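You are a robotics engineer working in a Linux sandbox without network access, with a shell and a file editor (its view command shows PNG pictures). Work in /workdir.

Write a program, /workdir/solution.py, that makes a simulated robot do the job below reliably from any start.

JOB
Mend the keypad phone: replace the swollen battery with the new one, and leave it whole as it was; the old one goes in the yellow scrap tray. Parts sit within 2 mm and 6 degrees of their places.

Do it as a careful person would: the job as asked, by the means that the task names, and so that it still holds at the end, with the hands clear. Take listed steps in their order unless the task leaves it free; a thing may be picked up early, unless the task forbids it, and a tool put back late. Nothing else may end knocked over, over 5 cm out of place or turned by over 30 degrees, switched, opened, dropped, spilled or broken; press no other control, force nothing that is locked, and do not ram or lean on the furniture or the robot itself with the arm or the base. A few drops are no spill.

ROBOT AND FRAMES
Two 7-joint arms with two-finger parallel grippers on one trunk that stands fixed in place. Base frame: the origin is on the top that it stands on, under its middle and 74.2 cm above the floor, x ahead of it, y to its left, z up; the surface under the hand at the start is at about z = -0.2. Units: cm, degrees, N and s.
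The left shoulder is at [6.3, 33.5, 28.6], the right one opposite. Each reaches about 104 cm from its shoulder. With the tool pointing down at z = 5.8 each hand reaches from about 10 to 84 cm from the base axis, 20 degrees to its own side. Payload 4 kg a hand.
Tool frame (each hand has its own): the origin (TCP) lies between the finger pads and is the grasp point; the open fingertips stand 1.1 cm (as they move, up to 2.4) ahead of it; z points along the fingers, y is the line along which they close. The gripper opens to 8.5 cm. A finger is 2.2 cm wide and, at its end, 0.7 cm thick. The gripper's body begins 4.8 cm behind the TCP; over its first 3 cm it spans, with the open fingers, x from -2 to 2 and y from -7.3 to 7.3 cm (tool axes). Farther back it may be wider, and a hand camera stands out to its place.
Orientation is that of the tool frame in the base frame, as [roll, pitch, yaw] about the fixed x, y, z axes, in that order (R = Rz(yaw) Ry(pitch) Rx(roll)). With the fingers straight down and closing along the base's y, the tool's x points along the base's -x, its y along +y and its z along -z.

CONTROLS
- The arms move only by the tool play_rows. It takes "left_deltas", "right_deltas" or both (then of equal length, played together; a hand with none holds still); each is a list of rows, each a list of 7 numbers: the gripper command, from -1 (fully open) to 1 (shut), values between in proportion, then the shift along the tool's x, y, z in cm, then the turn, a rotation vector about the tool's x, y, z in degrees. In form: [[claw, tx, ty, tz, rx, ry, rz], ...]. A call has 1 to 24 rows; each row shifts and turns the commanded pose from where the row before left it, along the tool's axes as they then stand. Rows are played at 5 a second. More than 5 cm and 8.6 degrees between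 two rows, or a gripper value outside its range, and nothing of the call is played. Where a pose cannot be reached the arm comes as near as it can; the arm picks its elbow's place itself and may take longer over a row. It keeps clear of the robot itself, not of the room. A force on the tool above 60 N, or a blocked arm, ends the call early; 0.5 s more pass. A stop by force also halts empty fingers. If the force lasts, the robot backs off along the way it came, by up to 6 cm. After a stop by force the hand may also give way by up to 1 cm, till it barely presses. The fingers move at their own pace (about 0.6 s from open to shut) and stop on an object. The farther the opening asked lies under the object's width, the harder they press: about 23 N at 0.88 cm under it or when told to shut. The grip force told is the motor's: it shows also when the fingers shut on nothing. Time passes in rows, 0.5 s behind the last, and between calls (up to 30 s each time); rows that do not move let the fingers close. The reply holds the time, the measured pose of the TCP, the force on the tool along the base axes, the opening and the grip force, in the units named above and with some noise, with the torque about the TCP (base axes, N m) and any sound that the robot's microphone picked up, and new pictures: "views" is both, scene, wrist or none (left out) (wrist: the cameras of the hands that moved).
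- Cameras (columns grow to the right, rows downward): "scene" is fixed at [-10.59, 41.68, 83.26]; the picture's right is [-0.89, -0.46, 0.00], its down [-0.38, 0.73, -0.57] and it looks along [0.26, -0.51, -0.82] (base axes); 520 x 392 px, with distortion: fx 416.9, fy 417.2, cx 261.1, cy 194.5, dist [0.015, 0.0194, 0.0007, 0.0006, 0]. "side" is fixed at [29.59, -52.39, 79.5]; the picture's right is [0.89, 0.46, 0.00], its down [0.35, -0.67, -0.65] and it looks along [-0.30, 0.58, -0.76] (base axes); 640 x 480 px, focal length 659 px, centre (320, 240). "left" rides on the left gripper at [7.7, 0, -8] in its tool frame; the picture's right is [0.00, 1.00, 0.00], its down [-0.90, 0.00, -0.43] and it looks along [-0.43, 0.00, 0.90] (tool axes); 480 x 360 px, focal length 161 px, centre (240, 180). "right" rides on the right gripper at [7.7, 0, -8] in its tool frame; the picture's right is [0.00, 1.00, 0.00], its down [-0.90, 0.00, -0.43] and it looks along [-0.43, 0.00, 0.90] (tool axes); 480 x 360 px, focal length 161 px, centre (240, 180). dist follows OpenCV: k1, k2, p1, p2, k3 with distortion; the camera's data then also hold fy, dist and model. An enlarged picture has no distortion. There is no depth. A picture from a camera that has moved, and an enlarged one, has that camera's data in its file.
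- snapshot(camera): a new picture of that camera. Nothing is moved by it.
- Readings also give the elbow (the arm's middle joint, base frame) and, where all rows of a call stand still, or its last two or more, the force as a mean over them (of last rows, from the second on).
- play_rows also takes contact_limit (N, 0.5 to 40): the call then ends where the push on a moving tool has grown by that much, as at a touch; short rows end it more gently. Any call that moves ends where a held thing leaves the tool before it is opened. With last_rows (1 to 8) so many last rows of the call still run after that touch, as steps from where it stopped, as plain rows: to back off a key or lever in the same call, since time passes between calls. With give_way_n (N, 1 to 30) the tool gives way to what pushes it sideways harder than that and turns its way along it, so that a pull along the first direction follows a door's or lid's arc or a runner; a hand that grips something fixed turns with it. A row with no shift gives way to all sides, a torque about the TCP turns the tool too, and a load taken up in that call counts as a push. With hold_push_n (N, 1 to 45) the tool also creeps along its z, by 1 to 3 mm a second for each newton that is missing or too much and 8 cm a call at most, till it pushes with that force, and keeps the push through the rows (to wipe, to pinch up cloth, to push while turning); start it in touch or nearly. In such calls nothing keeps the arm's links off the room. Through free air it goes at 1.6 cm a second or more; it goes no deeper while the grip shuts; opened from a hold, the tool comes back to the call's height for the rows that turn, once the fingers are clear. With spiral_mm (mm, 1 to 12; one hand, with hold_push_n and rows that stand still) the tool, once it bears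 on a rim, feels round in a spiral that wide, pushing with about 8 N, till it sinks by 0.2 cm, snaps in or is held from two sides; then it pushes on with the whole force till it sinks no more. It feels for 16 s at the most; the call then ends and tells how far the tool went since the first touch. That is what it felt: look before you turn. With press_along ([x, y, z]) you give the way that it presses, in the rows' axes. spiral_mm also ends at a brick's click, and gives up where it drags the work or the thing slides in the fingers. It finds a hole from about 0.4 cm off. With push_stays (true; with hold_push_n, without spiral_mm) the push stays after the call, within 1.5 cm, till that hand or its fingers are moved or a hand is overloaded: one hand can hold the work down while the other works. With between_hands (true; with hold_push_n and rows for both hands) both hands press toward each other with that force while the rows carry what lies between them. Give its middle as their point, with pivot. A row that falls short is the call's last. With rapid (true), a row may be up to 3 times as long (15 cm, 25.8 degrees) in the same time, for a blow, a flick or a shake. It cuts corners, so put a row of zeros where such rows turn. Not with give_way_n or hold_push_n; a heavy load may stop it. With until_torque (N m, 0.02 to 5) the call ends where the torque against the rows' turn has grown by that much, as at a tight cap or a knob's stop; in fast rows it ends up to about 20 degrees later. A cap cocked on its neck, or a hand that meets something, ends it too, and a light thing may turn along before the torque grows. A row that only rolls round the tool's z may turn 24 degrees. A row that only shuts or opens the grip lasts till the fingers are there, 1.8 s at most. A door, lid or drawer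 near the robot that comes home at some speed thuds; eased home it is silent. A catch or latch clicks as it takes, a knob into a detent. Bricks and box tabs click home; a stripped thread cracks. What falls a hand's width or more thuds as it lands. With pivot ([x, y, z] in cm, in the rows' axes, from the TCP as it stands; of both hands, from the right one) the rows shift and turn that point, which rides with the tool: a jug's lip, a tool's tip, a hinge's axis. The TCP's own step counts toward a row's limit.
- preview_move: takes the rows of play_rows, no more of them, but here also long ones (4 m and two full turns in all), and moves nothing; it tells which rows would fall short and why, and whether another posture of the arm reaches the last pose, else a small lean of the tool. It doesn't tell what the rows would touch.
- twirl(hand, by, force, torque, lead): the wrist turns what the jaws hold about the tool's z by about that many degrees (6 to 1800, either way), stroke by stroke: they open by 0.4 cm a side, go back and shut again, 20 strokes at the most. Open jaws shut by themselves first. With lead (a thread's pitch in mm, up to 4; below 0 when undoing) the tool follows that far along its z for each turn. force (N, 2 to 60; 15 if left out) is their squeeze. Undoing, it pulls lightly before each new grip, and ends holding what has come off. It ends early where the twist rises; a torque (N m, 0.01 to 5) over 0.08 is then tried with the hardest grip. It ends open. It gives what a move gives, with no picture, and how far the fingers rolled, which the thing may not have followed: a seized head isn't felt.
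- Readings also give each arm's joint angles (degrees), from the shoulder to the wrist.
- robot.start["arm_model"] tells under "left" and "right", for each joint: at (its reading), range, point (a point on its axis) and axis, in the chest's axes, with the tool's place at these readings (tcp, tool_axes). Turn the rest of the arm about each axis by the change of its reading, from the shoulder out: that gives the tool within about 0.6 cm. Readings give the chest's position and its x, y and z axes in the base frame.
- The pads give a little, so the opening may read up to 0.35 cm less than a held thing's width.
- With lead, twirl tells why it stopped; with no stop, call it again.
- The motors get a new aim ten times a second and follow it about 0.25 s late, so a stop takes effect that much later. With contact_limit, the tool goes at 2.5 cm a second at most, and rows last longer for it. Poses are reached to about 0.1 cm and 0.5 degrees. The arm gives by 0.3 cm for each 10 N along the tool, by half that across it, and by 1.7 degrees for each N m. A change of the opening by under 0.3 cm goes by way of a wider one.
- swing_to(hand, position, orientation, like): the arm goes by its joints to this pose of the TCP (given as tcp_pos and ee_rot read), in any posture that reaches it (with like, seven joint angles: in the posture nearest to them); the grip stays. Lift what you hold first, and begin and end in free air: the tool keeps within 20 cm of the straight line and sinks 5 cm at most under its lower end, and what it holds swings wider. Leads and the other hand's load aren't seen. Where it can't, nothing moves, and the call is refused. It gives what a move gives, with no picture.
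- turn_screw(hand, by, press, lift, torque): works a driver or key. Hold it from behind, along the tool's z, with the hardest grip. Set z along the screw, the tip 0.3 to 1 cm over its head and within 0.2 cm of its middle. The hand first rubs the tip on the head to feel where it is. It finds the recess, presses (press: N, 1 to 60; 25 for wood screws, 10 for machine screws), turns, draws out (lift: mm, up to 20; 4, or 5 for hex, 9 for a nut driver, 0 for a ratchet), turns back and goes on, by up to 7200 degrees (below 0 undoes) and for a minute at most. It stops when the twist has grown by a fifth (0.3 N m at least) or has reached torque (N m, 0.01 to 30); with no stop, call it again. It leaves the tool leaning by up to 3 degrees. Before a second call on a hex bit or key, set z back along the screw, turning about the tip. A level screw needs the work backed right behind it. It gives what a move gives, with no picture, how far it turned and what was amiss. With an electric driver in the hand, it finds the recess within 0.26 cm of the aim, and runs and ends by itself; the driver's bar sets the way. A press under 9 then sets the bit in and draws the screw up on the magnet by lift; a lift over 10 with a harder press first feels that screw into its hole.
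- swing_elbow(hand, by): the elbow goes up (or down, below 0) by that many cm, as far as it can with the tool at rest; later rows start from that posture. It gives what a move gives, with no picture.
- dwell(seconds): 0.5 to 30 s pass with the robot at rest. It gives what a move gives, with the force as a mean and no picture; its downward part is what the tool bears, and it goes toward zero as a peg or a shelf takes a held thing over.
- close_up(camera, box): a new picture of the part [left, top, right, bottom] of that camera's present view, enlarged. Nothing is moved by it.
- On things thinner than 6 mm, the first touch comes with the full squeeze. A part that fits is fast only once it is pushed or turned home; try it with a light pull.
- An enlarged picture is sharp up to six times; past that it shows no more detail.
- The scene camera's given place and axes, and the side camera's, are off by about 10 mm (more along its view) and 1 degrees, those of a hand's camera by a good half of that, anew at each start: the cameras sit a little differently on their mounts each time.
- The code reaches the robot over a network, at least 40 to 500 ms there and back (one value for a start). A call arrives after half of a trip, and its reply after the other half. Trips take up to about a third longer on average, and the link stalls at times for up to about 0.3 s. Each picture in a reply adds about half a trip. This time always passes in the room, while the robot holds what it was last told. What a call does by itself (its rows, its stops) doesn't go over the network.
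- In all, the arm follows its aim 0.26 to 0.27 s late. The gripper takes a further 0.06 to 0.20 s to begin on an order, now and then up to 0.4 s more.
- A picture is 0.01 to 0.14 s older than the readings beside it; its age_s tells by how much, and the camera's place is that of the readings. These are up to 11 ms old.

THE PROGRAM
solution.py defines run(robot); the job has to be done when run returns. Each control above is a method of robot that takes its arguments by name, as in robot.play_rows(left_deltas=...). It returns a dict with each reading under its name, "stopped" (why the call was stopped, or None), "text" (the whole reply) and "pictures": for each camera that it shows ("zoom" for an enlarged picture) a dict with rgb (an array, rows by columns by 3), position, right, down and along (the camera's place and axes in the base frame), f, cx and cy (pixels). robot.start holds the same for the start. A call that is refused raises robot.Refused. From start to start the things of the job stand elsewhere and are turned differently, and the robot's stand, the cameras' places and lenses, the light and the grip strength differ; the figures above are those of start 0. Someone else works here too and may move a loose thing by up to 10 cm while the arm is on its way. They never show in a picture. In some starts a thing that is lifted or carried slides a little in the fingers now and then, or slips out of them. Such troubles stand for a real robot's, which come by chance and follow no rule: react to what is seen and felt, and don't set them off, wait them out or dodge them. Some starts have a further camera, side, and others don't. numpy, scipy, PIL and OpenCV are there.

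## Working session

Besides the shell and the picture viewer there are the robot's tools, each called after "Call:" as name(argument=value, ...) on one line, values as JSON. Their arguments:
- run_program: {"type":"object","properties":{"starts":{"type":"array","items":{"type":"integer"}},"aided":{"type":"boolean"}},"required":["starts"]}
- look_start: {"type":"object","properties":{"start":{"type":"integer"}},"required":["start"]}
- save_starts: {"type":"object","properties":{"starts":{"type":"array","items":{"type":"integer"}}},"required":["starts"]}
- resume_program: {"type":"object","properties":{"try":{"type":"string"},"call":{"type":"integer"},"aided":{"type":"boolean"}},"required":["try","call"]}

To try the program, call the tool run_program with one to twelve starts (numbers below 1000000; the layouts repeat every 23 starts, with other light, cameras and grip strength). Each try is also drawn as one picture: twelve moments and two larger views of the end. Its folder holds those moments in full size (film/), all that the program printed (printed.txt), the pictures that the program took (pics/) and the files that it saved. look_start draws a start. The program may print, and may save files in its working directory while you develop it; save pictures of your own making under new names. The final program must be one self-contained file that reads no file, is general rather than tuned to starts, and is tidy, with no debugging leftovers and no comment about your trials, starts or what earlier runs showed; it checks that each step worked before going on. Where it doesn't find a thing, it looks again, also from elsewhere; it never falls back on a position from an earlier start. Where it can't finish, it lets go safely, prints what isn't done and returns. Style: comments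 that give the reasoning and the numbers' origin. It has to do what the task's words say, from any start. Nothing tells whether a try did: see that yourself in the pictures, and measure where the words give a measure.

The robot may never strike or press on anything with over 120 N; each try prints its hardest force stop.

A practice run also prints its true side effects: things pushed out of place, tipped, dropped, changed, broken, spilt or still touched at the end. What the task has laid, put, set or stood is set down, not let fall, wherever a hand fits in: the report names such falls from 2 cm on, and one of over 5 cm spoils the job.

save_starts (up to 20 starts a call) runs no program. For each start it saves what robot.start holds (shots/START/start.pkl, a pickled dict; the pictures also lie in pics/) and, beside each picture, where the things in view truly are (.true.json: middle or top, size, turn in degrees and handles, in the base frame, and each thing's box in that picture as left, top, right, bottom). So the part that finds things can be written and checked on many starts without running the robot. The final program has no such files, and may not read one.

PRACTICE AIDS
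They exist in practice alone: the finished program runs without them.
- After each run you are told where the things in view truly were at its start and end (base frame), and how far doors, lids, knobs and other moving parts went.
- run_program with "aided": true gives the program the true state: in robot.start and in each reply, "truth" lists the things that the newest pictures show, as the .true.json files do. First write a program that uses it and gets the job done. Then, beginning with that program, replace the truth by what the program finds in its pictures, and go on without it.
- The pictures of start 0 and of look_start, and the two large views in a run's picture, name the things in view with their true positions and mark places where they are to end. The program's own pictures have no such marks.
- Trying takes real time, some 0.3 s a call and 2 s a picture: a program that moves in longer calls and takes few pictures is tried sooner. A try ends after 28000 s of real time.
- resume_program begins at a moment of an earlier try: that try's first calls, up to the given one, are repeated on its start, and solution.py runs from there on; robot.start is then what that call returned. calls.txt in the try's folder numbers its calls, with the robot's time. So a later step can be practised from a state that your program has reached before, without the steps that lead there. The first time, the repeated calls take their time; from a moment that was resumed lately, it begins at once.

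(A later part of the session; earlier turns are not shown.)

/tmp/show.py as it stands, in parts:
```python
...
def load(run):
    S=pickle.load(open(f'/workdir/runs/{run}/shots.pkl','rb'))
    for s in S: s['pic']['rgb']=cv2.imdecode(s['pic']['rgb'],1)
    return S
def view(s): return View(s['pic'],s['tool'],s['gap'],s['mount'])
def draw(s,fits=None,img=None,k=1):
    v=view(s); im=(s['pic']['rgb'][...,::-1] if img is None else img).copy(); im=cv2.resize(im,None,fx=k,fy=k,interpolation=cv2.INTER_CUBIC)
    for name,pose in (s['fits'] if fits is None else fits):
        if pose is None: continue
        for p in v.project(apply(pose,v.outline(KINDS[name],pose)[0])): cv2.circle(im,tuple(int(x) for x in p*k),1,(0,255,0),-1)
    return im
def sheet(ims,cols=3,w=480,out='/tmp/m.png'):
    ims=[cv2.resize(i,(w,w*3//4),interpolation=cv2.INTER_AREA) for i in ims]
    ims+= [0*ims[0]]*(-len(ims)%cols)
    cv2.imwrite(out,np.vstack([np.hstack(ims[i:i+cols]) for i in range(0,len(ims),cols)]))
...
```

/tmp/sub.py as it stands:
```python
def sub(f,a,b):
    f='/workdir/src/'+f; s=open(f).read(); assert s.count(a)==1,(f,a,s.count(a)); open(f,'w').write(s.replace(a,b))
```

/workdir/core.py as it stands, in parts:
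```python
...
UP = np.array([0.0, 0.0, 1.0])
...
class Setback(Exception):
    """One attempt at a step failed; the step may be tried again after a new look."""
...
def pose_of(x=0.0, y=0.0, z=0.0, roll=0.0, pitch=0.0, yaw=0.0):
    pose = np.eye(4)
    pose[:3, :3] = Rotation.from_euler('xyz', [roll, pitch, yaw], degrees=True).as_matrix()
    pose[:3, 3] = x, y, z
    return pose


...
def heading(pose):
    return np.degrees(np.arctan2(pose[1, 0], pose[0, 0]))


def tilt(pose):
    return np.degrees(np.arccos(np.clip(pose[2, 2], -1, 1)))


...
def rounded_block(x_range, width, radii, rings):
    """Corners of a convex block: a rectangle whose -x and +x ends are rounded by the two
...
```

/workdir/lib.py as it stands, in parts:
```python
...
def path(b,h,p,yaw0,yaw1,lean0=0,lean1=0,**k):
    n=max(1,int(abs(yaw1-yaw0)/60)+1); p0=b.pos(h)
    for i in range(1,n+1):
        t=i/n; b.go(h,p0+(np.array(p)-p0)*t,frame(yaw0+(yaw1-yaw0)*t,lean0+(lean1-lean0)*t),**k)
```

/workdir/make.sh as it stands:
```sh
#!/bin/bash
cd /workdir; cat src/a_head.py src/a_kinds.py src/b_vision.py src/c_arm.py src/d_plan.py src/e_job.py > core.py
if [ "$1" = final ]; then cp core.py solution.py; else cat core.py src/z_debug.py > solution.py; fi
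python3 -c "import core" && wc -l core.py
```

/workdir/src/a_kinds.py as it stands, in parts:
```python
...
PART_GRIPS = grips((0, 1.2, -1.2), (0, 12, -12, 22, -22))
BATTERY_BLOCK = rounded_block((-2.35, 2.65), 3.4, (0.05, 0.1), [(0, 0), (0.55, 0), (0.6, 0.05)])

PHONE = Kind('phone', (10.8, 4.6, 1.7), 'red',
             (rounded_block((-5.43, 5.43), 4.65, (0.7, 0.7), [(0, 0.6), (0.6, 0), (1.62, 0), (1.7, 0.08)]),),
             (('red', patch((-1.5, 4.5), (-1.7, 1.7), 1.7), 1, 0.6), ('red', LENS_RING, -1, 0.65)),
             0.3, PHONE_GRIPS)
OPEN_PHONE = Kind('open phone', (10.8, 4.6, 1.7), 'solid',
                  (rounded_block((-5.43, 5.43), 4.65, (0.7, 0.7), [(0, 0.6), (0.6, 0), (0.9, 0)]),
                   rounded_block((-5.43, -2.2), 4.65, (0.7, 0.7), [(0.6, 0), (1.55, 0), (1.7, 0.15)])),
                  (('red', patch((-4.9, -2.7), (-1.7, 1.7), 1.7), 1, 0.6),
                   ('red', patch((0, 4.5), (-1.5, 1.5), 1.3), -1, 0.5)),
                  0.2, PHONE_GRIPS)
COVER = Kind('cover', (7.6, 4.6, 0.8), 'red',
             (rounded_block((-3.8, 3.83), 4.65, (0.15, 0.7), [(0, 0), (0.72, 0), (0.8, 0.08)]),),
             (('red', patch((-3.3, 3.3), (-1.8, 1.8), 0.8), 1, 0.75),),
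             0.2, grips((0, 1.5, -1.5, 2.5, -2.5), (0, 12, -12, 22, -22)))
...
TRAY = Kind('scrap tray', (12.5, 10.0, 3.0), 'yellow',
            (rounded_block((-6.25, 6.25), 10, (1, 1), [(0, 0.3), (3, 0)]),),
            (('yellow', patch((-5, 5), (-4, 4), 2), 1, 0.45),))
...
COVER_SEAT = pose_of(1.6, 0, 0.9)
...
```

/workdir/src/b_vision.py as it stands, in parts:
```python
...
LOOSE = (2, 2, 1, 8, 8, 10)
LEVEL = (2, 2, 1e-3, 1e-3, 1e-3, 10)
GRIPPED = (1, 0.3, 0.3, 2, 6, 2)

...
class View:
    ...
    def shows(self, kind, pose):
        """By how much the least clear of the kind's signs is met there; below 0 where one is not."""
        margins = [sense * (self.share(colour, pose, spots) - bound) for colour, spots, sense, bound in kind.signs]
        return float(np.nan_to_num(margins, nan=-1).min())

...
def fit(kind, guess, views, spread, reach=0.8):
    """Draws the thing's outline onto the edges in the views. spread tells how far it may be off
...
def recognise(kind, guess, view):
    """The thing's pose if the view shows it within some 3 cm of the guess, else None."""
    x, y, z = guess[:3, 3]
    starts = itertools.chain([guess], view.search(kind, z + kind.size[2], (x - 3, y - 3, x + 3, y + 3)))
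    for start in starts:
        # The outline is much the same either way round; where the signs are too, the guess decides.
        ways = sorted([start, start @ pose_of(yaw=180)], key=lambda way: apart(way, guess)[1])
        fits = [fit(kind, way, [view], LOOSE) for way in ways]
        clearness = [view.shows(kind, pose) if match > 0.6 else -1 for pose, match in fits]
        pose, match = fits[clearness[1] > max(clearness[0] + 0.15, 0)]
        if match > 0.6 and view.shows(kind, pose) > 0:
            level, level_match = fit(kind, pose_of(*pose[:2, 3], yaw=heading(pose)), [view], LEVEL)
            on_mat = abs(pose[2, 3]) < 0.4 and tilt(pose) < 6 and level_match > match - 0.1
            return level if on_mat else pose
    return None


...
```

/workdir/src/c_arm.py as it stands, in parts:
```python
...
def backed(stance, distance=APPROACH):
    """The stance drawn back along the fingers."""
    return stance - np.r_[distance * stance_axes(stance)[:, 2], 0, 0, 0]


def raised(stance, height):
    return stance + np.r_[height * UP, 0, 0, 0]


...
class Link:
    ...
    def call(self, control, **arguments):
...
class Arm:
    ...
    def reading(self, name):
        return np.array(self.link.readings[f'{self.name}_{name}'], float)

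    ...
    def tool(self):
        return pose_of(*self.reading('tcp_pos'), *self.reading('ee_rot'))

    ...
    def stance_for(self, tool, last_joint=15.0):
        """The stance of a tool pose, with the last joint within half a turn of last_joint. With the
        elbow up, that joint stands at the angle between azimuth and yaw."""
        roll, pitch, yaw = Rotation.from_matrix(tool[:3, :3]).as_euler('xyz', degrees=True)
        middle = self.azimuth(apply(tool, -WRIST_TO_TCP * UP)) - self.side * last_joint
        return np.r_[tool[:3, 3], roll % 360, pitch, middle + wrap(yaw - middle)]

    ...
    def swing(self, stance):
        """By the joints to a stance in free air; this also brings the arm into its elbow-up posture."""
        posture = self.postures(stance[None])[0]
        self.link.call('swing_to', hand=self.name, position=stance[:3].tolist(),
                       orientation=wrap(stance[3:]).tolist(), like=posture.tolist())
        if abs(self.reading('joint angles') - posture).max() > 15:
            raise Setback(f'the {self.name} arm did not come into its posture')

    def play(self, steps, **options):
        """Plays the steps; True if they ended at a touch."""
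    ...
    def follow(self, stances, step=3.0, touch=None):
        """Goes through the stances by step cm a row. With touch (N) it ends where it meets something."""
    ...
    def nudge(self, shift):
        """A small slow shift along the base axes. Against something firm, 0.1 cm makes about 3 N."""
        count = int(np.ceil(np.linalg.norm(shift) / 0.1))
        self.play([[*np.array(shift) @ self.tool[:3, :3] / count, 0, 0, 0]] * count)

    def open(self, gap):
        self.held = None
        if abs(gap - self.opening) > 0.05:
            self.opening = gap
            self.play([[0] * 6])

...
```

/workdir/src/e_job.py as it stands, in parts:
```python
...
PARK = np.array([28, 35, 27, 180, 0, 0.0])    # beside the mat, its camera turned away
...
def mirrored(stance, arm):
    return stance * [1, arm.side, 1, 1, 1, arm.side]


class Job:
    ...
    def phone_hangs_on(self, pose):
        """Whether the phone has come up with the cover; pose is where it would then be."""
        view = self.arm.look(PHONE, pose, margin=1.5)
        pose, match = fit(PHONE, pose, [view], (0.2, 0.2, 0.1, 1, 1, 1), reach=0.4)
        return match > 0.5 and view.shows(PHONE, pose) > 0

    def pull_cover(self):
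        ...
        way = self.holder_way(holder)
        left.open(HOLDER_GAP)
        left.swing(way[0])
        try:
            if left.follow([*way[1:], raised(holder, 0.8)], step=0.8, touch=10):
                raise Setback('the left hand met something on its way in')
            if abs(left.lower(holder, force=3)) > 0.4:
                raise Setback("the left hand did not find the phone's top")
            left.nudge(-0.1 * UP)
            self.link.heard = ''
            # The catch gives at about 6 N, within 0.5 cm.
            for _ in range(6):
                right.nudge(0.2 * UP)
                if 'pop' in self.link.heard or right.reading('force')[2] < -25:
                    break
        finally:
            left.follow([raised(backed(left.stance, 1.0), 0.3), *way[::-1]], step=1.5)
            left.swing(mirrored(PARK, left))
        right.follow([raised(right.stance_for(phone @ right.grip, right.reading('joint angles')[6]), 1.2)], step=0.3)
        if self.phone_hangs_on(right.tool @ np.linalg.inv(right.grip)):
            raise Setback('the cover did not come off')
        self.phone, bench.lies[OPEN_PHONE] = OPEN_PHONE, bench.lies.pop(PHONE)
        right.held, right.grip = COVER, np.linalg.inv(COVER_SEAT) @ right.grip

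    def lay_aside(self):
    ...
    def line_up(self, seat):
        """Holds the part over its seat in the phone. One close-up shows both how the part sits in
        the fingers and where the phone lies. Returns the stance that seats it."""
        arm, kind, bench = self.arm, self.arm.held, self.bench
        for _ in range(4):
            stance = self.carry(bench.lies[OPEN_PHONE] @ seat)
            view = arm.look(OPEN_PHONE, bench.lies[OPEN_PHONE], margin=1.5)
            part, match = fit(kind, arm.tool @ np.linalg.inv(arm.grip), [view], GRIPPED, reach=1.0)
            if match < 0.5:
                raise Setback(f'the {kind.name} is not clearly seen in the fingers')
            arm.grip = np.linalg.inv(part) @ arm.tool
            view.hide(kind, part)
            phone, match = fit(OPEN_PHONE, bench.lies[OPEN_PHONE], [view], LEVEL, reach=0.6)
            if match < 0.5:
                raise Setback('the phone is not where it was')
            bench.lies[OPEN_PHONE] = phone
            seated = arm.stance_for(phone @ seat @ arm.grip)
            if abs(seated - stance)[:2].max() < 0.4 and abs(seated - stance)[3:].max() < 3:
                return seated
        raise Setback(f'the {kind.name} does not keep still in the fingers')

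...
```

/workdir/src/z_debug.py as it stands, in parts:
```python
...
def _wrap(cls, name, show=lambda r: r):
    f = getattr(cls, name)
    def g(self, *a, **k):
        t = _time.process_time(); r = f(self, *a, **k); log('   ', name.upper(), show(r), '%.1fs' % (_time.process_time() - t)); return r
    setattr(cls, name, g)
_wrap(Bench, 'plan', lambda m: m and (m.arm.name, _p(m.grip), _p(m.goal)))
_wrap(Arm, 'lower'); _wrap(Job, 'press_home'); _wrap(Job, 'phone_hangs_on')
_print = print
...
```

View /tmp/m.png

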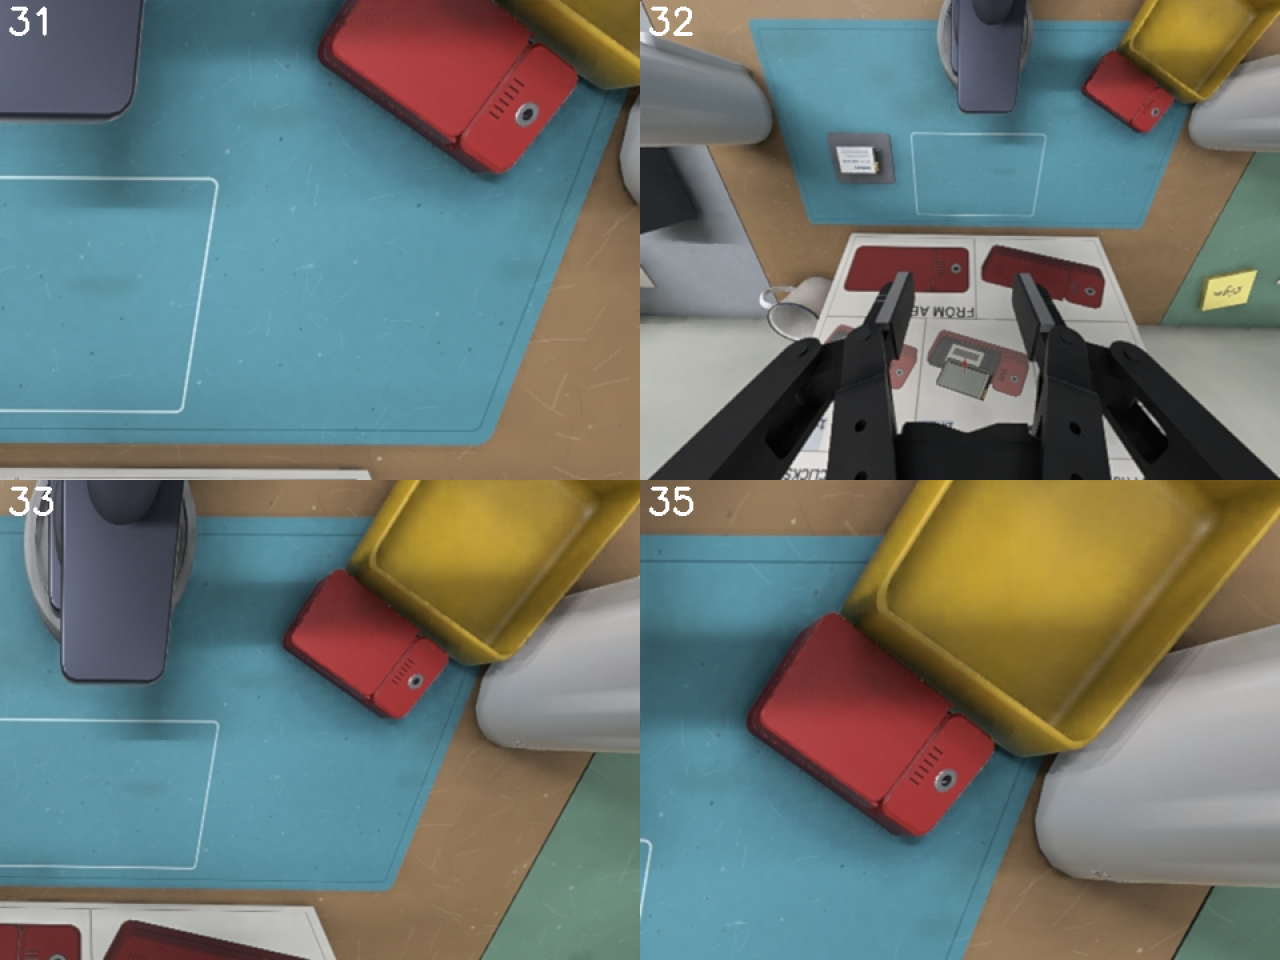

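```bash
cd /workdir; cat /tmp/f.py | head -30; cat > /tmp/s.py <<'E'
import sys; sys.path.insert(0,'/tmp')
from show import *
S=load('022_start46')+load('022_start48'); ims=[]
for s in [s for s in S if s['kind']=='new battery']:
    if abs(s['pose'][0,3]-12.5)<1 and abs(s['pose'][1,3]+17.5)<.6: ims.append(draw(s,[('new battery',pose_of(12.5,-17,1.2,yaw=-90))],k=2))
sheet(ims,2,640)
E
python3 /tmp/s.py
```

```text
exec(open('/tmp/e.py').read().split("if __name__")[0])
out=[];tops=[]
for d in sorted(glob.glob('runs/021_*')):
    S=pickle.load(open(d+'/shots.pkl','rb')); T=[t for t in S[0]['truth'] if 'phone' in t['name']][0]
    g=pose_of(*T['centre'][:2],yaw=T['yaw'])
    for ks in((1,2,3,4),(8,9,10,11)):
        views=[mk(S[k]) for k in ks]
        poses=[fit(PH,g,[v],(2,2,1,1e-3,1e-3,10),1.5)[0] for v in views]
        m,p,mis=calibrate(PH,views,poses)
        print(d[-2:],m[:3,3],Rotation.from_matrix(m[:3,:3]).as_rotvec(degrees=True),'err',p[:3,3]-[*T['centre'][:2],0],round(wrap(heading(p)-T['yaw']),2),round(mis,3))
        out.append((d,ks,m,p))
        if d[-2:] in('28','32'):
            v=views[2]; xs,ys=np.meshgrid(np.arange(-6,6,.02),np.arange(-3,3,.02))
            px=v.project(apply(p,np.dstack([xs,ys,0*xs+1.7]))); im=View.sample(S[ks[2]]['pic']['rgb'],px)
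            for x in range(-5,6): cv2.line(im,(int((x+6)*50),0),(int((x+6)*50),12),(255,255,0))
            for y in range(-2,3): cv2.line(im,(0,int((y+3)*50)),(12,int((y+3)*50)),(255,255,0))
            tops.append(im)
pickle.dump(out,open('/tmp/cal021.pkl','wb'))
cv2.imwrite('/tmp/m.png',np.vstack([np.hstack(tops[:2]),np.hstack(tops[2:])])[...,::-1])
```

View /tmp/m.png

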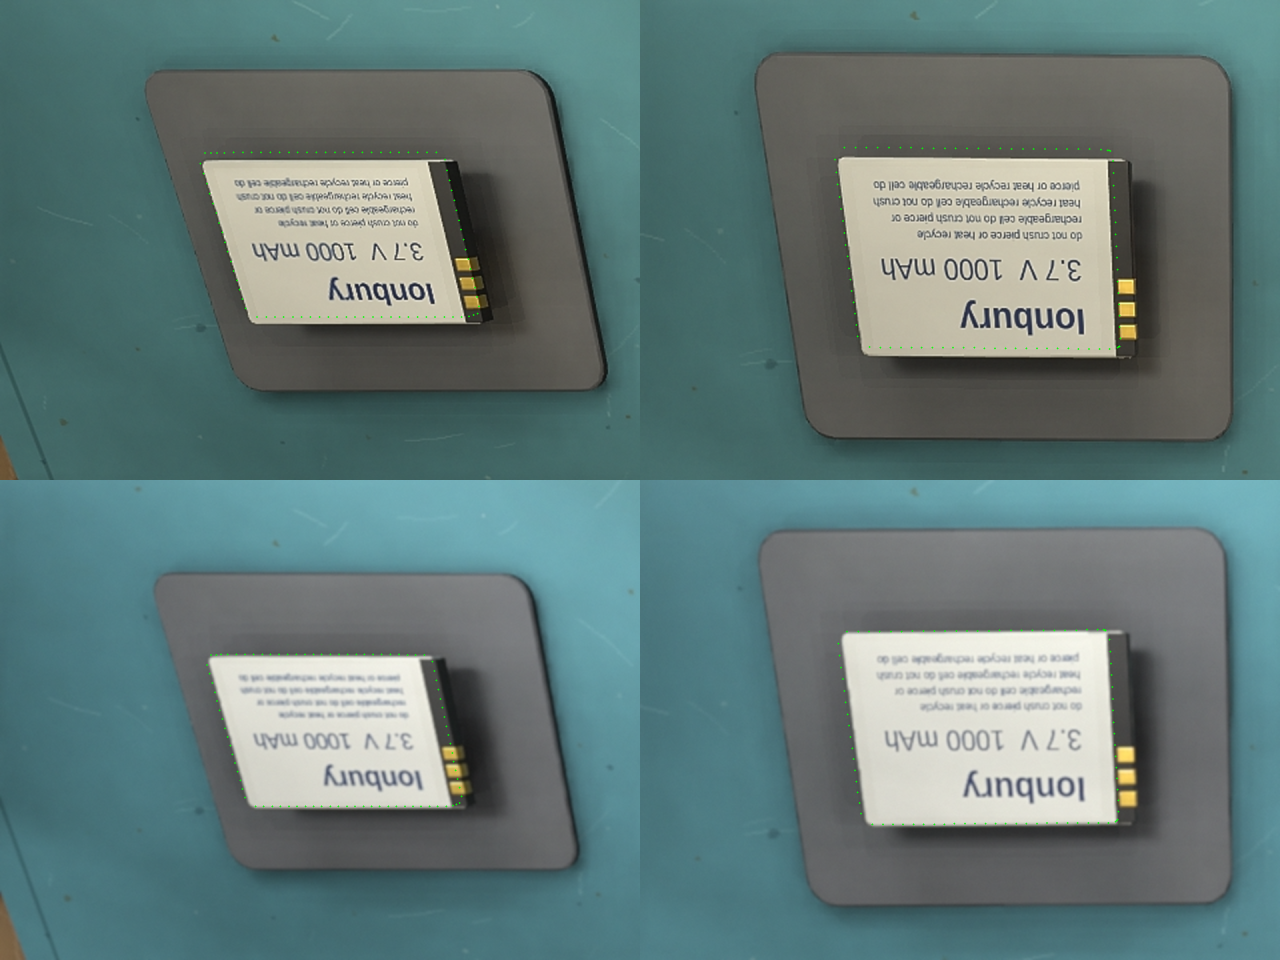

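```bash
cd /workdir; python3 - <<'E'
import sys; sys.path.insert(0,'/tmp')
from sub import sub
sub('a_kinds.py','''BATTERY_BLOCK = rounded_block((-2.35, 2.65), 3.4, (0.05, 0.1), [(0, 0), (0.55, 0), (0.6, 0.05)])''',
'''# The black cap at the contacts' end is left out, and with it the sleeve's underside there.
BATTERY_BLOCK = np.vstack([rounded_block((start, 2.63), 3.4, (0.05, 0.1), [(z, 0)]) for start, z in ((-1.6, 0), (-2.35, 0.6))])''')
sub('a_kinds.py','''(rounded_block((-6.25, 6.25), 10, (1, 1), [(0, 0.3), (3, 0)]),)''','''(rounded_block((-6.35, 6.35), 10.1, (1, 1), [(0, 0.4), (2.7, 0)]),)''')
sub('b_vision.py','''LEVEL = (2, 2, 1e-3, 1e-3, 1e-3, 10)
''','''LEVEL = (2, 2, 1, 1e-3, 1e-3, 10)
LYING = (2, 2, 1e-3, 1e-3, 1e-3, 10)
''')
sub('b_vision.py','''            level, level_match = fit(kind, pose_of(*pose[:2, 3], yaw=heading(pose)), [view], LEVEL)
            on_mat = abs(pose[2, 3]) < 0.4 and tilt(pose) < 6 and level_match > match - 0.1
            return level if on_mat else pose
''','''            # One view tells height and tilt poorly, so the plainest pose that fits as well is taken.
            for height, spread in ((z, LYING), (0, LYING), (pose[2, 3], LEVEL)):
                plain, plain_match = fit(kind, pose_of(*pose[:2, 3], height, yaw=heading(pose)), [view], spread)
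                if abs(height - pose[2, 3]) < 0.5 and plain_match > match - 0.1 and view.shows(kind, plain) > 0:
                    return plain
            return pose
''')
sub('e_job.py','''[view], LEVEL, reach=0.6)''','''[view], LYING, reach=0.6)''')
sub('c_arm.py','''    def open(self, gap):''','''    def hold_down(self, force):
        """Keeps pressing straight down until this hand is next moved."""
        self.play([[0] * 6] * 5, hold_push_n=force, push_stays=True, press_along=(-UP @ self.tool[:3, :3]).tolist())

    def open(self, gap):''')
sub('e_job.py','''            left.nudge(-0.1 * UP)
            self.link.heard = ''
            # The catch gives at about 6 N, within 0.5 cm.
            for _ in range(6):
                right.nudge(0.2 * UP)
                if 'pop' in self.link.heard or right.reading('force')[2] < -25:
                    break
        finally:
            left.follow([raised(backed(left.stance, 1.0), 0.3), *way[::-1]], step=1.5)
            left.swing(mirrored(PARK, left))
        right.follow([raised(right.stance_for(phone @ right.grip, right.reading('joint angles')[6]), 1.2)], step=0.3)
        if self.phone_hangs_on(right.tool @ np.linalg.inv(right.grip)):
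            raise Setback('the cover did not come off')
        self.phone, bench.lies[OPEN_PHONE] = OPEN_PHONE, bench.lies.pop(PHONE)
        right.held, right.grip = COVER, np.linalg.inv(COVER_SEAT) @ right.grip
''','''            # The catch gives at about 6 N. The pull has the longer lever, so the phone would tip
            # under a light hold. Once the cover is free, the right hand feels next to nothing.
            left.hold_down(25)
            right.nudge(0.7 * UP)
            if right.pull() > 2.5:
                right.nudge(-0.7 * UP)
                raise Setback('the cover did not come off')
            self.phone, bench.lies[OPEN_PHONE] = OPEN_PHONE, bench.lies.pop(PHONE)
            right.held, right.grip = COVER, np.linalg.inv(COVER_SEAT) @ right.grip
        finally:
            left.nudge(1.2 * UP)
            left.follow([backed(left.stance, 1.0), *way[::-1]], step=1.5)
            left.swing(mirrored(PARK, left))
''')
sub('c_arm.py','''    def hold_down(''','''    def pull(self):
        """The steady downward force on the tool."""
        self.link.call('dwell', seconds=1)
        return -self.reading('force')[2]

    def hold_down(''')
sub('z_debug.py','''_wrap(Arm, 'lower');''','''_wrap(Arm, 'lower'); _wrap(Arm, 'pull');''')
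E
./make.sh
```

```text
1247 core.py
```

Call:
run_program(starts=[46,49], aided=true)

```text
start 46: the program ran to its end; ended at 916 s after 414 calls; force stops 2, the hardest at 60 N; side effects: none; picture: runs/025_start46/film.png
truly, at the start (base frame, cm): red keypad phone middle [12.1, -2.3, 0.9], turned -110.0 degrees; new battery middle [12.5, -17.0, 1.5], turned -90.0 degrees; battery cover middle [11.6, -3.8, 1.3], turned -110.0 degrees; scrap top [5.0, 14.7, 0.4], turned -126.0 degrees; leaflet middle [34.6, 0.4, 13.1], turned -92.0 degrees; enamel mug middle [37.0, -31.0, 3.8], turned -125.0 degrees
truly, at the end (base frame, cm): red keypad phone middle [17.2, -5.5, 0.9], turned -120.0 degrees; new battery middle [16.5, -6.8, 1.2], turned -120.0 degrees; battery cover middle [16.5, -6.6, 1.6], turned -121.0 degrees; swollen battery middle [5.0, 14.7, 0.7], turned -144.0 degrees; scrap top [5.0, 14.7, 0.4], turned -126.0 degrees; enamel mug middle [37.0, -31.0, 3.8], turned -125.0 degrees; bench supply middle [12.9, -51.5, 6.6], turned -90.0 degrees; sticky notes middle [35.0, 48.0, 0.3], turned -73.0 degrees; leaflet middle [34.6, 0.4, 13.1], turned -92.0 degrees; yellow scrap tray middle [5.0, 14.7, 1.5], turned -126.0 degrees; back shell middle [4.2, 57.5, 1.4], turned -90.0 degrees; red plug middle [-5.5, -47.0, 0.3], turned 0.0 degrees
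80 the right arm was stopped: stopped in row 7 (left hand): the force on the tool passed its limit at 60 N (the readings are from after the stop); the commanded pose is now the measured one
227 the cover does not click
256 the open phone is not to be seen
282 the open phone is not to be seen
308 the open phone is not to be seen
334 the open phone is not to be seen
360 the open phone is not to be seen
386 the open phone is not to be seen
412 the open phone is not to be seen
412 Giving up (8 attempts failed). Not done: put the cover on; put the phone back; clear the hands away
cpu 265 looks 200 elbow 28

start 49: the program ran to its end; ended at 832 s after 402 calls; force stops 1, the hardest at 60 N; side effects: none; picture: runs/025_start49/film.png
truly, at the start (base frame, cm): red keypad phone middle [17.3, 2.4, 0.9], turned -125.0 degrees; new battery middle [12.5, -17.0, 1.5], turned -90.0 degrees; battery cover middle [16.4, 1.1, 1.3], turned -125.0 degrees; scrap top [9.6, 18.7, 0.4], turned -116.0 degrees; leaflet middle [34.1, 0.0, 13.1], turned -90.0 degrees; enamel mug middle [37.0, -31.0, 3.8], turned -125.0 degrees; sticky notes middle [35.0, 48.0, 0.3], turned -73.0 degrees; yellow scrap tray middle [9.6, 18.7, 1.5], turned -116.0 degrees
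truly, at the end (base frame, cm): red keypad phone middle [17.4, -3.6, 0.9], turned -120.0 degrees; new battery middle [16.7, -4.9, 1.2], turned -119.0 degrees; battery cover middle [16.8, -4.7, 1.6], turned -120.0 degrees; swollen battery middle [9.4, 18.8, 0.7], turned -145.0 degrees; scrap top [9.6, 18.7, 0.4], turned -116.0 degrees; enamel mug middle [37.0, -31.0, 3.8], turned -125.0 degrees; bench supply middle [12.9, -51.5, 6.6], turned -90.0 degrees; sticky notes middle [35.0, 48.0, 0.3], turned -73.0 degrees; yellow scrap tray middle [9.6, 18.7, 1.5], turned -116.0 degrees; leaflet middle [34.1, 0.0, 13.1], turned -90.0 degrees; back shell middle [4.2, 57.5, 1.4], turned -90.0 degrees; red plug middle [-5.5, -47.0, 0.3], turned 0.0 degrees
215 the cover does not click
244 the open phone is not to be seen
270 the open phone is not to be seen
296 the open phone is not to be seen
322 the open phone is not to be seen
348 the open phone is not to be seen
374 the open phone is not to be seen
400 the open phone is not to be seen
400 Giving up (8 attempts failed). Not done: put the cover on; put the phone back; clear the hands away
cpu 287 looks 215 elbow 28
```

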